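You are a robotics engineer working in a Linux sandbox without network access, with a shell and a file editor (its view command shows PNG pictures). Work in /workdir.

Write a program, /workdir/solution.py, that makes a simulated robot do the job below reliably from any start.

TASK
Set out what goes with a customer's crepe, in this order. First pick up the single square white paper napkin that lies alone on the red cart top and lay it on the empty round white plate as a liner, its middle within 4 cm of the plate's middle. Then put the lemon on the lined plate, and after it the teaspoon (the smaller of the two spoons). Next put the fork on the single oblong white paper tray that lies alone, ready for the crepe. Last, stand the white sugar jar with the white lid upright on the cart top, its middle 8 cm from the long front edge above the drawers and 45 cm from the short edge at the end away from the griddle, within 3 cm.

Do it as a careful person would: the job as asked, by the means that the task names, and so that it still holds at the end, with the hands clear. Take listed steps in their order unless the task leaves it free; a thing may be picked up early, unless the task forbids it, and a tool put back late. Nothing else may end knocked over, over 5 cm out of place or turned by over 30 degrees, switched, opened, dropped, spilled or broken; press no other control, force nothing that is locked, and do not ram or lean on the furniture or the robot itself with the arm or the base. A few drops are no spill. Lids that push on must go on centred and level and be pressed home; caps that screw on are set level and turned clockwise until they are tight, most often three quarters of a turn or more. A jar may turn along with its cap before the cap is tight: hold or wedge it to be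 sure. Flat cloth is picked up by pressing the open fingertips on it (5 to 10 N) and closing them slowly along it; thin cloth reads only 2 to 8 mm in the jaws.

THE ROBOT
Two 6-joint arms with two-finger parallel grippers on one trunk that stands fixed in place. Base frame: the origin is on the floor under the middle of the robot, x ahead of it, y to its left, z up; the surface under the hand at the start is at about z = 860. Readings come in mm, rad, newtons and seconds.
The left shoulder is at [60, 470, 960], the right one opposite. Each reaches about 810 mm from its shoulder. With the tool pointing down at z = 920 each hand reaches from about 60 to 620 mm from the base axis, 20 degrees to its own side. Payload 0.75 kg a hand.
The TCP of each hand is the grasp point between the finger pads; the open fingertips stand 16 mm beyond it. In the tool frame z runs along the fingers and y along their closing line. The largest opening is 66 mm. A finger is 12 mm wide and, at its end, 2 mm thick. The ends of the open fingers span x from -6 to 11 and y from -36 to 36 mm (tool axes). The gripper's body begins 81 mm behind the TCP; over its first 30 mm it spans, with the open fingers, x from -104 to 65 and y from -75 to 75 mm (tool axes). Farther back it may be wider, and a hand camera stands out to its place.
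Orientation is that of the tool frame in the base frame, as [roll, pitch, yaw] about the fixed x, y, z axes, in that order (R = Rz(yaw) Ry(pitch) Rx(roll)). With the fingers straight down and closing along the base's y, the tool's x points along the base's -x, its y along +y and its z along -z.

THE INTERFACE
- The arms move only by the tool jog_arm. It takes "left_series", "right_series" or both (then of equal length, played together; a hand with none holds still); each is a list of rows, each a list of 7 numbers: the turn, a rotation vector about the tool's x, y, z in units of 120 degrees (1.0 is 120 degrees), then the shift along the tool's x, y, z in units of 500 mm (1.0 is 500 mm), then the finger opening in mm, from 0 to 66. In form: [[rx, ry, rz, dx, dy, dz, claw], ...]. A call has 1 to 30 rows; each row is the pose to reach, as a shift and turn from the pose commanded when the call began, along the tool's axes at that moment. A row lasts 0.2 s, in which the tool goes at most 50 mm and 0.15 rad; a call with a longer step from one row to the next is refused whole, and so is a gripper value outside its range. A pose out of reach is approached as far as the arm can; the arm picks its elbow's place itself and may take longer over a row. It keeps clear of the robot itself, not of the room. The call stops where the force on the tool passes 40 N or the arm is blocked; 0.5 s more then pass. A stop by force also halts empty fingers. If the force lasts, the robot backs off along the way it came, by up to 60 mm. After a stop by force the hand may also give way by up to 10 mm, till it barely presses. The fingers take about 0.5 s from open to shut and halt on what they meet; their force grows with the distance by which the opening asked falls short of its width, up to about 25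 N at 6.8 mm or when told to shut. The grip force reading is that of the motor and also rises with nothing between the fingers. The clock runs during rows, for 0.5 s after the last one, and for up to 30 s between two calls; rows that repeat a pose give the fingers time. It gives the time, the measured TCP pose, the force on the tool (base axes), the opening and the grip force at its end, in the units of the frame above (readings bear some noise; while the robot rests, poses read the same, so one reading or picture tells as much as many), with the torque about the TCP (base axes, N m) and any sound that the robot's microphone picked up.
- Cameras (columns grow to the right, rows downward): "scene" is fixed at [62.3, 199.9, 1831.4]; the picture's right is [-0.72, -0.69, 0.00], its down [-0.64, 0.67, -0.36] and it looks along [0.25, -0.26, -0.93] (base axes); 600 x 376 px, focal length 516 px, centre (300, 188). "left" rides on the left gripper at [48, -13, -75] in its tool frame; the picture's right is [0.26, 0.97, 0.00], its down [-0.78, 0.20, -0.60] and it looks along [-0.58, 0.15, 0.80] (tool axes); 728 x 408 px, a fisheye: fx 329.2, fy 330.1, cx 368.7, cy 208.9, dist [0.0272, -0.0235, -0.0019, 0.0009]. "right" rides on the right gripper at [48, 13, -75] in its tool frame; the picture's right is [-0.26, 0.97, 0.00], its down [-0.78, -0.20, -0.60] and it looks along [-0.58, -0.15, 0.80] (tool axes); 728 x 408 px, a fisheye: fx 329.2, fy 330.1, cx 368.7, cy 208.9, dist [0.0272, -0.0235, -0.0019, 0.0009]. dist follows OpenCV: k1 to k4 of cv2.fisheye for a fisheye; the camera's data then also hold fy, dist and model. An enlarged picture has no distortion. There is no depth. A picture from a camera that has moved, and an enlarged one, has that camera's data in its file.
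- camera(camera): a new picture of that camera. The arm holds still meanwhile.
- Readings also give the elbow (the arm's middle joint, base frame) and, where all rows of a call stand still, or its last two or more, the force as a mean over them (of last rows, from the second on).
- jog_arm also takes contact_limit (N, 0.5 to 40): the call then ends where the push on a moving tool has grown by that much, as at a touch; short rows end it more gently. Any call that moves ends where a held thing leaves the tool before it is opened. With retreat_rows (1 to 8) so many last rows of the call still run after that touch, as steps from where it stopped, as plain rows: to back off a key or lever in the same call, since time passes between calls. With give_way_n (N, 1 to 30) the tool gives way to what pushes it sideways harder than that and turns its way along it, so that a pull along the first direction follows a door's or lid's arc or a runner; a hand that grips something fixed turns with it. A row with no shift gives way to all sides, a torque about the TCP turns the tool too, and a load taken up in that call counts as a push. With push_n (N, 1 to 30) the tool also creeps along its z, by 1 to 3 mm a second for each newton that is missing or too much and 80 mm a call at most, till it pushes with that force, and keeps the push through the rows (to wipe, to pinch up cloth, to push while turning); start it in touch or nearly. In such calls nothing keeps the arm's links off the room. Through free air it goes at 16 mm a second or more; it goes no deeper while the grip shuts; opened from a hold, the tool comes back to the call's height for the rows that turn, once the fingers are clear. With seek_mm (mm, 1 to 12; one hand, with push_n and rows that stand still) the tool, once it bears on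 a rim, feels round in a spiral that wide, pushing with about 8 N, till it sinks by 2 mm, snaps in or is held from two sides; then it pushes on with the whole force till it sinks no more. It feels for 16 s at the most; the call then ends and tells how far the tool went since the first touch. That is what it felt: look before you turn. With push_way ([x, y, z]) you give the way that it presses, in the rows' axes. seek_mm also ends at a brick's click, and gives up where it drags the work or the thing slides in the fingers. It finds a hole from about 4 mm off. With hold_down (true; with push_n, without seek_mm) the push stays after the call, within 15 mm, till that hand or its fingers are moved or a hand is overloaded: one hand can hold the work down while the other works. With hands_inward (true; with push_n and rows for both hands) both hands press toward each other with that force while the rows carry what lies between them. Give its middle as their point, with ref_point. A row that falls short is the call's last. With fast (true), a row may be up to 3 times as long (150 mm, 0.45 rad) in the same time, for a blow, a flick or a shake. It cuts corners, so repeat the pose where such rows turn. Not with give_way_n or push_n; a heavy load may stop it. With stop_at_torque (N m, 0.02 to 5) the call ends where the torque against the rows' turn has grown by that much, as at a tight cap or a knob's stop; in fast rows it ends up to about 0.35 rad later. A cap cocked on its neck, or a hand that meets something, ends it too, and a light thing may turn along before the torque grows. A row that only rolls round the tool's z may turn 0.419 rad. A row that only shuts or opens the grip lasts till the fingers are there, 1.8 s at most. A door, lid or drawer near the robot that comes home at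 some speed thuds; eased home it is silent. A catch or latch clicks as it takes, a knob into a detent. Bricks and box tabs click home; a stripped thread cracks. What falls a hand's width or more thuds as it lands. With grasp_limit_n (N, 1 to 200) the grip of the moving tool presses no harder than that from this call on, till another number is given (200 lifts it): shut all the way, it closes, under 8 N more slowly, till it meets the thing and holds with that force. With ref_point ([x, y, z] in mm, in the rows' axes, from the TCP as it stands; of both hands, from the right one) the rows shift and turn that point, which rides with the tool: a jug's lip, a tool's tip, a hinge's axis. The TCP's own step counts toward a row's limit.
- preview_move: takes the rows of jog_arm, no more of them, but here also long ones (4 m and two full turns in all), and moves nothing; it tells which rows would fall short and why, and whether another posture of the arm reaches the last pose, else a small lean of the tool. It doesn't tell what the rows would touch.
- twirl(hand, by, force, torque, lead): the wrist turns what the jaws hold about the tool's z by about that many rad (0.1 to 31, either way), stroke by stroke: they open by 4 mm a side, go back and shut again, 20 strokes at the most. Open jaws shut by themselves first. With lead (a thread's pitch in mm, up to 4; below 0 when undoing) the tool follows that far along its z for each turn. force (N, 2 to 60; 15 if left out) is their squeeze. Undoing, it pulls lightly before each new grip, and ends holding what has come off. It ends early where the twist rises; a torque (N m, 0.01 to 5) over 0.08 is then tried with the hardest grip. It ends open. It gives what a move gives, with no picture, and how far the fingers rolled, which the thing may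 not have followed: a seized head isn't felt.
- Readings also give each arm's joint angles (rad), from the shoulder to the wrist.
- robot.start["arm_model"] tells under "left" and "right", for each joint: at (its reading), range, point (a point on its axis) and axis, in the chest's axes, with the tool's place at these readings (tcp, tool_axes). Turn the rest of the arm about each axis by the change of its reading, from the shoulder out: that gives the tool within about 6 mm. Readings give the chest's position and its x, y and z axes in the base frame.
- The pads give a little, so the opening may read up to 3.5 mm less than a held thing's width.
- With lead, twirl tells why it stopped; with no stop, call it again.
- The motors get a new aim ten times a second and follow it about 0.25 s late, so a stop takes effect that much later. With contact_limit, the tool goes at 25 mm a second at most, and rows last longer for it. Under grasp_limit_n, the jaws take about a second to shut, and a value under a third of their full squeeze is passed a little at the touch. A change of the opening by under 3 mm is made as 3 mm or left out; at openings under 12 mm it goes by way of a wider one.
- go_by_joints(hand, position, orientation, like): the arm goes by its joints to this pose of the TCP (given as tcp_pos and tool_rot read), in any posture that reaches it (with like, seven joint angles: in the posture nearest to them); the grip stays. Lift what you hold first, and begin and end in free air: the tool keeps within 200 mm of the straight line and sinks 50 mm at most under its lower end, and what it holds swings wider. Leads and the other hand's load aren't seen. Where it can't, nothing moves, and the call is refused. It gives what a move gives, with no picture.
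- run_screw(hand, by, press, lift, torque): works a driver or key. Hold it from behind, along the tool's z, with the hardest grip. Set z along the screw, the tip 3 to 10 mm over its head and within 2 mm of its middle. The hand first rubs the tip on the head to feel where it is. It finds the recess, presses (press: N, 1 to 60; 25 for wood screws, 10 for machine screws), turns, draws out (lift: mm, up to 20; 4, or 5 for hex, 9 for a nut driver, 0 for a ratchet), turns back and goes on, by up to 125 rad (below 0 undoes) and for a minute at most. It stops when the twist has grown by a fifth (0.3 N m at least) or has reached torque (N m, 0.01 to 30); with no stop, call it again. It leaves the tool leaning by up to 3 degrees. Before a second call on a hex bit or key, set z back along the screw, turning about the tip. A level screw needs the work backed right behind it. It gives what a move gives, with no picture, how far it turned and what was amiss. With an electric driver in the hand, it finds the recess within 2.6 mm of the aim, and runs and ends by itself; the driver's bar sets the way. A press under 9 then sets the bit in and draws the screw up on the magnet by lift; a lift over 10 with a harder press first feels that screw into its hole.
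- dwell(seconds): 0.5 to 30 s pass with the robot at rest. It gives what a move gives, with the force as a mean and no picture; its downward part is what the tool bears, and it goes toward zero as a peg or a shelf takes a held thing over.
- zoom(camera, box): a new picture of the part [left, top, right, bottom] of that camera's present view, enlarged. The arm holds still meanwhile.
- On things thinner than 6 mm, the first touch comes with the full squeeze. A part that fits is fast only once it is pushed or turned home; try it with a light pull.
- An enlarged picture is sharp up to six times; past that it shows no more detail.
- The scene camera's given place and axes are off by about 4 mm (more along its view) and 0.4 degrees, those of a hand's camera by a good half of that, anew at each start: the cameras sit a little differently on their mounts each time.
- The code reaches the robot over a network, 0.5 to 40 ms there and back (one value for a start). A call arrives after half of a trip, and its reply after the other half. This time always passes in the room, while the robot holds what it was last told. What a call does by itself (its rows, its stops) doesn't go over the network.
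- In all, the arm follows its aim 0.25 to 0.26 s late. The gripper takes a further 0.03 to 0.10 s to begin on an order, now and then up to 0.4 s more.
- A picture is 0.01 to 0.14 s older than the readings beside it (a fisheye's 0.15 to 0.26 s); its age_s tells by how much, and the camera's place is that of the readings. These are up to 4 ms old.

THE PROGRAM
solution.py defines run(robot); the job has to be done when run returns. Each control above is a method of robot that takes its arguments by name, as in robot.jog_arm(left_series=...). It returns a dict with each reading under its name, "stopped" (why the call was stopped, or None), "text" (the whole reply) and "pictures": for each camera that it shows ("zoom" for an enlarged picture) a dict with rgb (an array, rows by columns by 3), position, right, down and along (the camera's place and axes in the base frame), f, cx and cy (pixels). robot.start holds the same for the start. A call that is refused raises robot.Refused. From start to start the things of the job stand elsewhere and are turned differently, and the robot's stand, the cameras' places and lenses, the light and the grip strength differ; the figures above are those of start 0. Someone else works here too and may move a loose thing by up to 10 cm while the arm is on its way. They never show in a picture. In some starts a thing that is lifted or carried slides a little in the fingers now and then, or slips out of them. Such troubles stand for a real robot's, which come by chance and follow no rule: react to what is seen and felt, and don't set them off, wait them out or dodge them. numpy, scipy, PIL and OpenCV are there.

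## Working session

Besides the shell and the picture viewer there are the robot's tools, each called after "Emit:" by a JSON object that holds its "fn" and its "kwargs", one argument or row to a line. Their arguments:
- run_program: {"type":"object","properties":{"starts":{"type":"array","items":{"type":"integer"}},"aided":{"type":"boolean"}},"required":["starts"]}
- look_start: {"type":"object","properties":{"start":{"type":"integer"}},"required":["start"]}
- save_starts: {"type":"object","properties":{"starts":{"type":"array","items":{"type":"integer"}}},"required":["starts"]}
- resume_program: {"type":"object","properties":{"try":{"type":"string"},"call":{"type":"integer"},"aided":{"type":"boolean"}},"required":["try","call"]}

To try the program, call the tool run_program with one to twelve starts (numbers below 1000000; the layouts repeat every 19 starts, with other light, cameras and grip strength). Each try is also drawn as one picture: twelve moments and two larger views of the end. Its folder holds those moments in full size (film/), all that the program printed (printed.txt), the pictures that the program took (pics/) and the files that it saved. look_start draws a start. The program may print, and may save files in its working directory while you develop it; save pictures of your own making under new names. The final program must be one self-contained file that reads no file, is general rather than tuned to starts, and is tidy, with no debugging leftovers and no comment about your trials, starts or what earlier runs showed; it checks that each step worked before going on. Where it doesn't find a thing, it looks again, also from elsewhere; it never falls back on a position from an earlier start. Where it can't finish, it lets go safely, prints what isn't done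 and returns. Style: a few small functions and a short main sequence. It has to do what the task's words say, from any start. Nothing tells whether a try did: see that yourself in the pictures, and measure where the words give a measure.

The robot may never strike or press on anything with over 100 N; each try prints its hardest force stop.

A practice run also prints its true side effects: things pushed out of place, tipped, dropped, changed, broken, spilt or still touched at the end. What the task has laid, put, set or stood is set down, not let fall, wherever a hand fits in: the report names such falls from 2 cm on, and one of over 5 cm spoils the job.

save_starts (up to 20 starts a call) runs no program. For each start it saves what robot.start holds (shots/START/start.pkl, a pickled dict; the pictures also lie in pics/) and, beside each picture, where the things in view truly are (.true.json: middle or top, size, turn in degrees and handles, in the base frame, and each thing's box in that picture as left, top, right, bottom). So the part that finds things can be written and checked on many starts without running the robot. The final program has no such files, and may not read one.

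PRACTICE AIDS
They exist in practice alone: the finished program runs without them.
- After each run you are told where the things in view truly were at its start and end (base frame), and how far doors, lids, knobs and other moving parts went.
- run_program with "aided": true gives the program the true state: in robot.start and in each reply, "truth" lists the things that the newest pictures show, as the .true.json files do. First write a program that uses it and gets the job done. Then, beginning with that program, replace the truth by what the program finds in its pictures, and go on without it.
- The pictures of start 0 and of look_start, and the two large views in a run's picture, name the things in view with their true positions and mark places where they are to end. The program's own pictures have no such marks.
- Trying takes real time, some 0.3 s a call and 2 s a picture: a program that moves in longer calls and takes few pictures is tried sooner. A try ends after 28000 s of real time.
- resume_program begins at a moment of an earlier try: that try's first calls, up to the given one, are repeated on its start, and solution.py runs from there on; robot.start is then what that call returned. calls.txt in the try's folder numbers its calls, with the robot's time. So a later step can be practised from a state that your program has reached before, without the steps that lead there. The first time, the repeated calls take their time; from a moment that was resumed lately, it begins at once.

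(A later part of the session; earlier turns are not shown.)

```bash
cd /workdir && cat build.sh && cat src/1_head.py && cat src/2_see.py
```

```text
cd /workdir; cat src/1_head.py src/2_see.py src/3_hand.py src/4_plan.py src/5_job.py dev/spy.py > solution.py; python -m py_compile solution.py
"""Set out a napkin, a lemon, a teaspoon, a fork and the sugar jar on the crepe cart.

The fixed camera finds the things and checks each step. A hand's own camera first finds the
hand's true pose from the outlines of the white dishes, then finds the thing again from close by.
Lengths are in mm and angles in rad, in the base frame.
"""
from collections import namedtuple
from itertools import product

import cv2
import numpy as np
from scipy.ndimage import gaussian_filter, map_coordinates
from scipy.optimize import least_squares
from scipy.spatial import cKDTree
from scipy.spatial.transform import Rotation

TOP = 860.0  # height of the cart top
AHEAD, LEFT, UP = np.eye(3)
DEG = np.pi / 180

Pose = namedtuple("Pose", "place axes")


class Trouble(Exception):
    """A step did not go as planned; the job looks again before it goes on."""


def turn(vector):
    return Rotation.from_rotvec(vector).as_matrix()


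def turn_vector(matrix):
    return Rotation.from_matrix(matrix).as_rotvec()


def toward(yaw):
    return np.array([np.cos(yaw), np.sin(yaw), 0.0])


def apart(a, b):
    """Distance of two points as seen from above."""
    return float(np.hypot(a[0] - b[0], a[1] - b[1]))


def tool(heading, lean=0.0, tilt=0.0):
    """Axes of a tool that points down, tilted to its left, leant forward and turned to a heading."""
    return turn(UP * heading) @ turn(-LEFT * lean) @ turn(AHEAD * tilt) @ np.diag([-1.0, 1.0, -1.0])


def raised(pose, by):
    return Pose(pose.place + UP * by, pose.axes)


def backed(pose, by):
    return Pose(pose.place - pose.axes[:, 2] * by, pose.axes)


def between(a, b, part):
    return Pose(a.place + part * (b.place - a.place), a.axes @ turn(part * turn_vector(a.axes.T @ b.axes)))


def within(frame, pose):
    """A pose given in a frame, in the base frame."""
    return Pose(frame.place + frame.axes @ pose.place, frame.axes @ pose.axes)


# ---------------------------------------------------------------- pictures

def camera_axes(pic):
    return np.array([pic["right"], pic["down"], pic["along"]], float).T


def project(pic, points):
    """Pixel (column, row) of base-frame points."""
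    x, y, z = np.moveaxis((points - np.asarray(pic["position"])) @ camera_axes(pic), -1, 0)
    if pic.get("model") == "fisheye":
        r = np.hypot(x, y) + 1e-9
        angle = np.arctan2(r, z)
        scale = angle * np.polyval([*pic["dist"][::-1], 1], np.minimum(angle, 1.4) ** 2) / r
    else:
        scale = 1 / np.maximum(z, 1e-3)
    return np.stack([pic["cx"] - 0.5 + pic["f"] * scale * x,
                     pic["cy"] - 0.5 + pic.get("fy", pic["f"]) * scale * y], -1)


def in_picture(pic, pixels):
    return ((pixels > 0) & (pixels < np.array(pic["rgb"].shape[1::-1]) - 1)).all(-1)


def plane_view(pic, middle, half, step, across=(1, 0, 0), down=(0, 1, 0)):
    """The picture laid onto a square in space: its colours, where it is in view, its points."""
    u, v = np.meshgrid(*[np.arange(-(half // step), half // step + 1) * step] * 2)
    points = middle + u[..., None] * across + v[..., None] * down
    pixels = project(pic, points).astype(np.float32)
    rgb = cv2.remap(pic["rgb"], pixels, None, cv2.INTER_LINEAR, borderMode=cv2.BORDER_REPLICATE)
    return rgb, in_picture(pic, pixels), points


def channels(rgb):
    return np.moveaxis(rgb.astype(np.float32), -1, 0)


def pale(rgb, step):
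    """White things have little red tint, and even in glare they are paler than what is around."""
    r, g, b = channels(rgb)
    white = np.clip((np.minimum(g, b) / (r + 1) - 0.3) / 0.55, 0, 1) * np.clip(r / 50 - 1, 0, 1)
    paler = np.clip((b - cv2.GaussianBlur(b, (0, 0), 7 / step)) / 16, -1, 1)
    return 0.4 * white + 0.3 * (1 + paler)


def yellow(rgb, step=None):
    r, g, b = channels(rgb)
    return np.clip(((np.minimum(r, g) - b) / (r + 20) - 0.15) / 0.3, 0, 1)


def steel(rgb, step):
    """Cutlery is darker or greyer than what lies around it."""
    r, g, _ = channels(rgb)
    r0, g0, _ = channels(cv2.medianBlur(rgb, int(28 / step) * 2 + 1))
    darker = (1 - r / (r0 + 1) - 0.12) / 0.4
    greyer = ((r0 - g0 - r + g) / np.maximum(r0 - g0, 90) - 0.3) / 0.5
    disc = cv2.getStructuringElement(cv2.MORPH_ELLIPSE, (int(3 / step) * 2 + 1,) * 2)
    return cv2.morphologyEx(np.clip(np.maximum(darker, greyer), 0, 1), cv2.MORPH_CLOSE, disc)


# ---------------------------------------------------------------- things

def oval(length, width):
    a = np.linspace(0, 2 * np.pi, 48, endpoint=False)
    return np.stack([length / 2 * np.cos(a), width / 2 * np.sin(a)], 1)


def mirrored(*side):
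    """Outline of a thing that is symmetric about its length, from (x, half width) pairs."""
    side = np.array(side, float)
    return np.concatenate([side * [1, -1], side[::-1]])


# outline about the middle, its height, the thing's full height, colour, turn that repeats it, least merit
Kind = namedtuple("Kind", "outline height tall colour period least")
SPOON = mirrored((-70, 3), (-62, 4.5), (15, 2.5), (24, 4), (32, 11), (45, 14.5), (60, 11.5), (70, 3))
KINDS = {
    "plate": Kind(oval(199, 199), 19, 20, pale, 0, 0.3),
    "platter": Kind(oval(300, 300), 16, 18, pale, 0, 0.2),
    "tray": Kind(mirrored((-90, 43), (-83, 50), (83, 50), (90, 43)), 8, 8, pale, np.pi, 0.3),
    "napkin": Kind(mirrored((-60.5, 60.5), (60.5, 60.5)), 0, 0, pale, np.pi / 2, 0.3),
    "jar": Kind(oval(67, 67), 146, 150, pale, 0, 0.2),
    "lemon": Kind(oval(78, 58), 28, 57, yellow, np.pi, 0.5),
    "teaspoon": Kind(SPOON, 8, 14, steel, 2 * np.pi, 0.4),
    "tablespoon": Kind(SPOON * 1.4, 10, 20, steel, 2 * np.pi, 0.4),
    "fork": Kind(mirrored((-97, 4), (-88, 5), (15, 3), (36, 11), (60, 12.5), (97, 11)),
                 10, 18, steel, 2 * np.pi, 0.35),
}
JAR_PROFILE = (70, 25), (85, 23), (95, 23.5), (105, 25), (113, 27), (126, 33.5), (135, 33.5), (144, 33.5)
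Thing = namedtuple("Thing", "name place yaw score whole")


def outline_of(thing):
    """Points along a thing's outline in space, and their outward directions."""
    corners = np.pad(KINDS[thing.name].outline, ((0, 0), (0, 1))) @ turn(UP * thing.yaw).T
    points, outward = [], []
    for a, b in zip(corners, np.roll(corners, -1, 0)):
        length = apart(a, b)
        count = int(np.ceil(length / 9))
        points += [thing.place + a + (b - a) * (i + 0.5) / count for i in range(count)]
        outward += [np.cross(b - a, UP) / length] * count
    return np.array(points), np.array(outward)


def stencil(outline, yaw, step):
    """Weights that add up what is inside an outline and take off the band just outside it."""
    half = int((np.hypot(*outline.T).max() + 10) / step)
    fine = np.zeros((6 * half + 3,) * 2, np.uint8)
    corners = outline @ turn(UP * yaw)[:2, :2].T * 3 / step + 3 * half + 1
    cv2.fillPoly(fine, [np.round(corners * 16).astype(np.int32)], 1, shift=4)
    depth = cv2.distanceTransform(fine, cv2.DIST_L2, 5) * step / 3
    gap = cv2.distanceTransform(1 - fine, cv2.DIST_L2, 5) * step / 3
    inside = (fine > 0) * (0.1 + np.exp(-depth / 4))
    outside = (gap > 0) * (gap < 8) * 1.0
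    weights = inside / inside.sum() - outside / outside.sum()
    return 9 * cv2.resize(weights.astype(np.float32), (2 * half + 1,) * 2, interpolation=cv2.INTER_AREA)


def wholeness(colour, middle, step, thing):
    """How clearly the two faintest of eight parts of a thing's outline show."""
    points, outward = outline_of(thing)

    def at(offsets):
        spots = (points + np.multiply.outer(offsets, outward) - middle) / step + len(colour) // 2
        return map_coordinates(colour, [spots[..., 1], spots[..., 0]], order=1)

    contrast = at([-1.5, -3, -5]).max(0) - at([4, 6, 8]).mean(0)
    side = np.round((np.arctan2(outward[:, 1], outward[:, 0]) - thing.yaw) / (np.pi / 2)) % 4
    part = 2 * side + (np.cross(points - thing.place, outward)[:, 2] > 0)
    return float(np.mean(sorted(contrast[part == k].mean() for k in set(part))[:2]))


def match(pic, name, around, reach, yaws, step, count=1):
    """The places within reach of a point where a thing's shape fits best, with their turns."""
    kind = KINDS[name]
    middle = around + UP * kind.height
    rgb, in_view, points = plane_view(pic, middle, reach + np.hypot(*kind.outline.T).max() + 16, step)
    colour = kind.colour(rgb, step) * in_view
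    scores = np.array([cv2.filter2D(colour, -1, stencil(kind.outline, yaw, step)) for yaw in yaws])
    best = np.where(np.linalg.norm(points - middle, axis=-1) <= reach, scores.max(0), -1)
    found = []
    for _ in range(count):
        at = np.unravel_index(best.argmax(), best.shape)
        thing = Thing(name, points[at], yaws[scores[:, at[0], at[1]].argmax()], best[at], 0)
        found.append(thing._replace(whole=wholeness(colour, middle, step, thing)))
        best[np.linalg.norm(points - points[at], axis=-1) < 30] = -1
    return found


def foot(thing):
    return thing.place - UP * KINDS[thing.name].height


def search(pic, name, around, reach, count=5):
    period = KINDS[name].period
    yaws = np.arange(0, period, 5 * DEG) if period else [0]
    return [refine(pic, thing) for thing in match(pic, name, around, reach, yaws, 2.5, count)]


def refine(pic, thing, reach=5, swing=3):
    yaws = thing.yaw + np.linspace(-swing, swing, 7) * DEG if KINDS[thing.name].period else [0]
    return match(pic, thing.name, foot(thing), reach, yaws, 1.0)[0]



def merit(thing):
    """White things are told by their whole outline, the others by their fit."""
    return thing.whole if KINDS[thing.name].colour is pale else thing.score


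def same_spot(a, b):
    gaps = cKDTree(outline_of(b)[0][:, :2]).query(outline_of(a)[0][:, :2])[0]
    return KINDS[a.name].colour is KINDS[b.name].colour and np.median(gaps) < 9


def sort_out(candidates):
    """The best candidate of each name; where two claim one spot, the better one has it."""
    things = {}
    for thing in sorted(candidates, key=merit, reverse=True):
        if (thing.name not in things and merit(thing) > KINDS[thing.name].least
                and not any(same_spot(thing, other) for other in things.values())):
            things[thing.name] = thing
    return things


def red_border(pic, start, along, inward, length, reach, swing):
    """The straight border of the red top near a line: its contrast, a point on it, its turn."""
    best = (0, start, 0)
    offsets = np.arange(-reach - 30, reach + 30, 2.0)
    for angle in np.arange(-swing, swing + 0.1, 0.5) * DEG:
        spin = turn(UP * angle)
        points = start + (np.arange(0, length, 4.0)[:, None, None] * along + offsets[:, None] * inward) @ spin.T
        pixels = project(pic, points).astype(np.float32)
        r, g, b = channels(cv2.remap(pic["rgb"], pixels, None, cv2.INTER_LINEAR))
        red = np.clip((r - np.maximum(g, b) - 10) / 20, 0, 1) * np.clip(r / 100 - 0.6, 0, 1)
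        seen = in_picture(pic, pixels)
        seen = seen[:, 6:] & seen[:, :-6]
        contrast = ((red[:, 6:] - red[:, :-6]) * seen).sum(0) / np.maximum(seen.sum(0), 25)
        sharp = gaussian_filter(contrast, 2)
        if sharp.max() > best[0]:
            best = (sharp.max(), start + spin @ inward * offsets[3 + sharp.argmax()], angle)
    return best


def cart_corner(pic, near):
    """The top's front corner away from the griddle, and the cart's turn; None if it is not in view."""
    front, point, yaw = red_border(pic, near, LEFT, AHEAD, 700, 130, 10)
    short, end, _ = red_border(pic, point + 10 * toward(yaw) - 200 * toward(yaw + np.pi / 2),
                               toward(yaw), toward(yaw + np.pi / 2), 300, 280, 0)
    return Pose(end - 6 * toward(yaw), turn(UP * yaw)) if min(front, short) > 0.25 else None


def jar_from_the_side(pic, jar):
    """The jar, shifted across the line of sight to where both sides of its waist and lid show."""
    side = np.cross(UP, jar.place - pic["position"])
    side /= np.linalg.norm(side)
    heights, radii = np.array(JAR_PROFILE, float).T[:, :, None]
    shifts = np.arange(-25, 25.1, 0.5)
    shade = np.log(gaussian_filter(channels(pic["rgb"])[0], 1) + 10)

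    def at(offsets):
        pixels = project(pic, foot(jar) + heights[..., None] * UP + (shifts + offsets)[..., None] * side)
        return map_coordinates(shade, [pixels[..., 1], pixels[..., 0]], order=1, mode="nearest")

    edges = [abs(at(sign * (radii - 2)) - at(sign * (radii + 2))).mean(0) for sign in (-1, 1)]
    fit = gaussian_filter(np.sqrt(edges[0] * edges[1]), 2)
    return jar._replace(place=jar.place + side * shifts[fit.argmax()], score=fit.max())


def has_left(pic, thing):
    """Whether the bare red top shows inside the outline of a thing."""
    rgb, in_view, points = plane_view(pic, thing.place, 110, 2)
    corners = (KINDS[thing.name].outline @ turn(UP * thing.yaw)[:2, :2].T / 2 + 55).round().astype(np.int32)
    inside = cv2.distanceTransform(cv2.fillPoly(np.zeros(in_view.shape, np.uint8), [corners], 1), cv2.DIST_L2, 5) > 5
    r, g, b = channels(rgb)
    bare = (r > 70) & (g < 0.62 * r) & (g - b < 25) & in_view
    note('   bare', thing.name, '%.3f seen %.2f' % (bare[inside].mean(), (in_view & (r > 70))[inside].mean()))
    return bare[inside].mean() > 0.04


def lemon_from_its_shape(pic, lemon):
    """The lemon's middle and turn from its silhouette, laid square to the line of sight."""
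    sight = (lemon.place - pic["position"]) / np.linalg.norm(lemon.place - pic["position"])
    across = np.cross(sight, pic["down"]) / np.linalg.norm(np.cross(sight, pic["down"]))
    down = np.cross(sight, across)
    rgb, in_view, _ = plane_view(pic, lemon.place, 60, 1, across, down)
    mask = cv2.morphologyEx(np.uint8((yellow(rgb) > 0.5) & in_view), cv2.MORPH_OPEN, np.ones((5, 5)))
    blobs = cv2.findContours(mask, cv2.RETR_EXTERNAL, cv2.CHAIN_APPROX_NONE)[0]
    if not blobs:
        return lemon
    m = cv2.moments(cv2.convexHull(max(blobs, key=cv2.contourArea)))
    angle = np.arctan2(2 * m["mu11"], m["mu20"] - m["mu02"]) / 2
    shift, length = (way - sight * way[2] / sight[2] for way in (
        (m["m10"] / m["m00"] - 60) * across + (m["m01"] / m["m00"] - 60) * down,
        np.cos(angle) * across + np.sin(angle) * down))
    swing = (np.arctan2(length[1], length[0]) - lemon.yaw + np.pi / 2) % np.pi - np.pi / 2
    return lemon._replace(place=lemon.place + shift, yaw=lemon.yaw + swing)
```

```bash
cd /workdir && cat src/3_hand.py && cat src/4_plan.py
```

```text
# ---------------------------------------------------------------- hands

def corrected(pic, pivot, error):
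    """The picture with its camera shifted by error[:3] and turned about a pivot by error[3:]."""
    spin = turn(error[3:])
    right, down, along = (spin @ camera_axes(pic)).T
    position = pivot + error[:3] + spin @ (pic["position"] - pivot)
    return dict(pic, position=position, right=right, down=down, along=along)


def white_edges(pic, points, outward, reach):
    """Where the picture steps from white to red near outline points: which ones, pixels, normals."""
    r, g, b = channels(pic["rgb"])
    pixels = project(pic, points)
    normals = (project(pic, points + np.cross(outward, UP)) - pixels)[:, ::-1] * [1, -1]
    normals *= np.sign(((project(pic, points + outward) - pixels) * normals).sum(1))[:, None]
    normals /= np.linalg.norm(normals, axis=1)[:, None] + 1e-9
    offsets = np.arange(-reach - 3, reach + 3.1, 0.5)
    spots = pixels[:, None] + offsets[:, None] * normals[:, None]
    white, red = (map_coordinates(gaussian_filter(colour, 0.7), [spots[..., 1], spots[..., 0]], order=1)
                  for colour in (np.maximum(2 * np.minimum(g, b) - r, 0), r - np.maximum(g, b)))
    likely = (white[:, :-12] > 80) & (red[:, :-12] < 45) & (red[:, 12:] > 20)
    drop = (white[:, 4:-8] - white[:, 8:-4]) * likely
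    used = drop.max(1) > 30
    return used, spots[np.arange(len(spots)), 6 + drop.argmax(1)][used], normals[used]


def pose_error(pic, pivot, marks, guess, spread):
    """The shift and turn of a hand's camera that lay known white outlines onto its picture."""
    points, outward = map(np.concatenate, zip(*map(outline_of, marks)))

    def misfit(error, used, pixels, normals, soft):
        gaps = ((project(corrected(pic, pivot, error), points[used]) - pixels) * normals).sum(1)
        robust = np.sign(gaps) * soft * np.sqrt(np.log1p((gaps / soft) ** 2))
        return np.concatenate([robust / 3, (error - guess) / spread])

    error = guess
    for reach in (40, 30, 20, 10, 6, 4, 3):
        edges = white_edges(corrected(pic, pivot, error), points, outward, reach)
        error = least_squares(misfit, error, x_scale=spread, args=(*edges, max(1, reach / 4))).x
    return error


class Hand:
    """One arm. Its pose is the reading, put right by what its camera has shown."""

    def __init__(self, robot, side):
        self.robot, self.side, self.reply = robot, side, robot.start
        self.sign = 1 if side == "left" else -1
        self.shoulder = np.array([60.0, 470.0 * self.sign, 960.0])
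        self.parked = Pose(np.array([40.0, 230.0 * self.sign, 1120.0]), tool(-1.5 * self.sign))
        self.opening, self.shut_width = 66.0, 0.0
        self.error, self.spread = np.zeros(6), np.repeat([10.0, 0.06], 3)

    @property
    def reading(self):
        axes = Rotation.from_euler("xyz", self.reply[self.side + "_tool_rot"]).as_matrix()
        return Pose(np.array(self.reply[self.side + "_tcp_pos"]), axes)

    @property
    def pose(self):
        return Pose(self.reading.place + self.error[:3] * [1, 1, 0], turn(self.error[3:]) @ self.reading.axes)

    @property
    def width(self):
        return self.reply[self.side + "_gripper_width"]

    def look(self, marks):
        """A picture from the hand's camera; white things of known place put its pose right."""
        pic = self.robot.camera(camera=self.side)["pictures"][self.side]
        self.error = pose_error(pic, self.reading.place, marks, self.error, self.spread)
        self.spread = np.repeat([4.0, 0.025], 3)
        return corrected(pic, self.reading.place, self.error)

    def jog(self, goal, opening=None, step=45, rows=1, **options):
        """One straight move, the fingers going evenly to an opening. Tells why it stopped, if so."""
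        shift = self.reading.axes.T @ (goal.place - self.pose.place)
        swing = turn_vector(self.pose.axes.T @ goal.axes)
        pace = max(np.linalg.norm(shift) / step, np.linalg.norm(swing) / (0.003 * step))
        count = min(29, max(rows, int(np.ceil(pace))))
        before, self.opening = self.opening, self.opening if opening is None else opening
        series = [[*(swing * part / (120 * DEG)), *(shift * part / 500), before + (self.opening - before) * part]
                  for part in [*np.linspace(0, 1, count + 1)[1:], 1]]
        self.reply = self.robot.jog_arm(**{self.side + "_series": np.array(series).tolist()}, **options)
        return self.reply["stopped"]

    def go(self, goal, opening=None, step=45, slack=25):
        """Move through free air, and make up for the soft joints until the tool is near the goal."""
        for _ in range(4):
            if stopped := self.jog(goal, opening, step):
                raise Trouble(f"the {self.side} hand was stopped: {stopped}")
            if np.linalg.norm(goal.place - self.pose.place) <= slack:
                return
        if np.linalg.norm(goal.place - self.pose.place) > slack + 12:
            raise Trouble(f"the {self.side} hand does not get to its place")

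    def grip(self, opening, rows=1, **options):
        self.jog(self.pose, opening, rows=rows, **options)

    def press(self, force, opening=None, rows=6):
        """Sink until something bears the hand with that force, and keep it so while the fingers move."""
        self.grip(opening, rows, push_n=force, push_way=(self.reading.axes.T @ -UP).tolist())

    def strain(self, pose):
        """How near the arm's joints are to their limits at a pose: 0 at ease, 1 nearly there."""
        x, y, z = pose.axes.T
        wrist = pose.place - 200 * z - self.shoulder
        reach = np.linalg.norm(wrist)
        dip = np.arccos(min(reach / 606, 1)) - np.arcsin(wrist[2] / reach)
        forearm = turn(UP * np.arctan2(wrist[1], wrist[0])) @ turn(LEFT * dip)
        (along, _, _), (_, _, _), _ = bent = forearm.T @ np.stack([z, y, -x], 1)
        bend = np.arccos(np.clip(along, -1, 1)) / DEG
        roll = abs(np.arctan2(bent[1, 0], -bent[2, 0])) / DEG
        twist = abs(np.arctan2(bent[0, 1], bent[0, 2])) / DEG
        return max(0, (reach - 565) / 30, (230 - reach) / 45, (35 - bend) / 20, (bend - 105) / 17,
                   (roll - 120) / 40, (twist - 120) / 45)


# ---------------------------------------------------------------- planning

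# hand, opening to grasp with, opening that lets go, widths that tell a hold, lift, mm a row when carrying
Handling = namedtuple("Handling", "side opening release widths lift step")
HANDLING = {
    "napkin": Handling("left", 42, 48, (-1, 12), 85, 25),
    "lemon": Handling("left", 66, 66, (45, 63), 42, 20),
    "teaspoon": Handling("left", 28, 22, (1, 14), 42, 20),
    "fork": Handling("left", 28, 22, (1, 14), 32, 20),
    "jar": Handling("right", 66, 66, (36, 60), 18, 14),
}
FINGERTIP = 16.0  # beyond the TCP
Box = namedtuple("Box", "middles halves")


def boxes(*spans):
    spans = np.array(spans, float).reshape(-1, 3, 2)
    return Box(spans.mean(2), np.ptp(spans, axis=2) / 2)


def finger_boxes(opening):
    return boxes(*[(-wide, wide, sign * opening / 2, sign * (opening / 2 + thick), near, far) for sign in (-1, 1)
                   for wide, thick, near, far in ((8, 5, 16, 4), (13, 12, 4, -12), (19, 20, -12, -32), (28, 26, -32, -81))])


BODY = boxes((-30, 30, -75, 75, -111, -81), (40, 65, -30, 30, -97, -70),
             (-110, -30, -30, 30, -145, -98), (-35, 35, -35, 35, -200, -111))


def frame_of(thing):
    return Pose(foot(thing), turn(UP * thing.yaw))


def surface_points(things):
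    """Points on the sides of things, for the hand to keep clear of."""
    rings = [np.zeros((1, 3))]
    for thing in things:
        tall, ring = KINDS[thing.name].tall, outline_of(thing)[0] - thing.place
        for height in np.arange(tall, 0, -10):
            girth = np.sqrt(1.05 - (2 * height / tall - 1) ** 2) if thing.name == "lemon" else 1
            rings.append(foot(thing) + UP * height + girth * ring)
    return np.concatenate(rings)


def gap(box, pose, points):
    """Least distance from boxes that ride with a pose to points; below 0 where they overlap."""
    near = (points[np.linalg.norm(points - pose.place, axis=1) < 220] - pose.place) @ pose.axes
    return (abs(near[:, None] - box.middles) - box.halves).max(2).min(initial=99)


def crowding(pose, opening, points):
    """A cost that grows as the gripper nears the things around it or the cart top."""
    lowest = (pose.place[2] + BODY.middles @ pose.axes[2] - BODY.halves @ abs(pose.axes[2])).min()
    shortfalls = 16 - gap(BODY, pose, points), 9 - gap(finger_boxes(opening), pose, points), TOP + 12 - lowest
    return sum(max(0, shortfall / 7) ** 2 for shortfall in shortfalls)


def grips(name):
    """The ways to hold a thing, each as a cost and the tool's pose in the thing's own frame."""
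    if name == "napkin":
        return [(0, Pose(UP * FINGERTIP, tool(heading * DEG))) for heading in range(0, 360, 90)]
    if name == "jar":
        return [((off / 60) ** 2, Pose(UP * 92, tool((105 + off) * DEG, 80 * DEG))) for off in range(-180, 180, 10)]
    ways = []
    for heading, lean, tilt in product((0, 180), range(-20, 51, 5), range(-30, 31, 5)):
        axes, cost = tool(heading * DEG, lean * DEG, tilt * DEG), (lean / 45) ** 2 + (tilt / 22) ** 2
        if name == "lemon":
            ways.append((cost, backed(Pose(UP * (28 + abs(tilt) / 8), axes), 2)))
            continue
        for along in (8, -6, -20, -34):
            tips = AHEAD * along + UP * HANDLING[name].opening / 2 * abs(np.sin(tilt * DEG))
            ways.append((cost + ((along + 12) / 35) ** 2, backed(Pose(tips, axes), FINGERTIP)))
    return ways


def cheapest(options, extra):
    """The option whose own cost and extra cost add up to the least."""
    best, least = None, np.inf
    for cost, option in sorted(options, key=lambda pair: pair[0]):
        if cost < least and (total := cost + extra(option, least - cost)) < least:
            best, least = option, total
    note('   plan cost %.2f' % least)
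    return best


def approach(hand, grasp):
    """Poses on the way to a grasp: one high over everything, and one to look from."""
    hover = backed(grasp, 100)
    inward = (hand.shoulder - hover.place) * [1, 1, 0]
    place = hover.place * [1, 1, 0] + UP * (TOP + 200) + inward * max(0, 1 - 420 / np.linalg.norm(inward))
    x, y, z = -grasp.axes[:, 0]
    return Pose(place, tool(np.arctan2(y, x), np.arcsin(z) / 2)), hover


def plan_grip(hand, thing, others):
    points, opening = surface_points(others), HANDLING[thing.name].opening

    def extra(grip, limit):
        grasp = within(frame_of(thing), grip)
        if (cost := 2 * hand.strain(grasp) ** 2) > limit:
            return cost
        high, hover = approach(hand, grasp)
        way = [hover, between(high, hover, 0.5), high, between(hand.parked, high, 0.5)]
        return (cost + max(map(hand.strain, way)) ** 2
                + max(crowding(pose, opening, points) for pose in [grasp, backed(grasp, 25), backed(grasp, 55), *way[:2]]))

    return cheapest(grips(thing.name), extra)


def spots(name, dish, yaw):
    """Where a thing that is now turned by yaw may go on its dish, each as a cost and a frame."""
    if name == "fork":
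        return [(0, Pose(dish.place, dish.axes @ turn(UP * half))) for half in (0, np.pi)]
    offsets = {"lemon": [(0, -27), (0, 27)], "teaspoon": product((-14, 0, 14), (-41, 41))}.get(name, [(0, 0)])
    found = []
    for (along, aside), swing in product(offsets, np.arange(-170, 180, 10) * DEG):
        axes = turn(UP * (yaw + swing))
        offset = axes @ [along, aside, 0]
        cost = (swing / (0.5 if name == "jar" else 4)) ** 2 + (along / 20) ** 2
        if name == "lemon":  # on the far side, so that the teaspoon need not pass over it
            cost += (27 - offset[1]) / 4
        found.append((cost, Pose(dish.place + offset, axes)))
    return found


def plan_carry(hand, thing, grip, dish, others):
    """The frames that a held thing goes through: lifted, over its dish, and set down."""
    kind, handling, points = KINDS[thing.name], HANDLING[thing.name], surface_points(others)
    length, width = abs(kind.outline).max(0)
    body = boxes((-length, length, -width, width, 0, kind.tall))
    start = frame_of(thing)

    def extra(way, limit):
        frames = [between(way[0], way[1], part) for part in np.linspace(0, 1, 9)] + [way[2]]
        poses = [within(frame, grip) for frame in frames]
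        if (cost := max(map(hand.strain, poses + [backed(poses[-1], 90)])) ** 2) > limit:
            return cost
        return (cost + max(crowding(pose, handling.release, points) for pose in poses[1:])
                + max(0, 1.5 - min(gap(body, frame, points) for frame in frames[1:]) / 7) ** 2)

    return cheapest([(cost + more / 20, (raised(start, handling.lift + more),
                                        raised(spot, start.place[2] - spot.place[2] + handling.lift + more), spot))
                     for (cost, spot), more in product(spots(thing.name, dish, thing.yaw), (0, 40))], extra)
```

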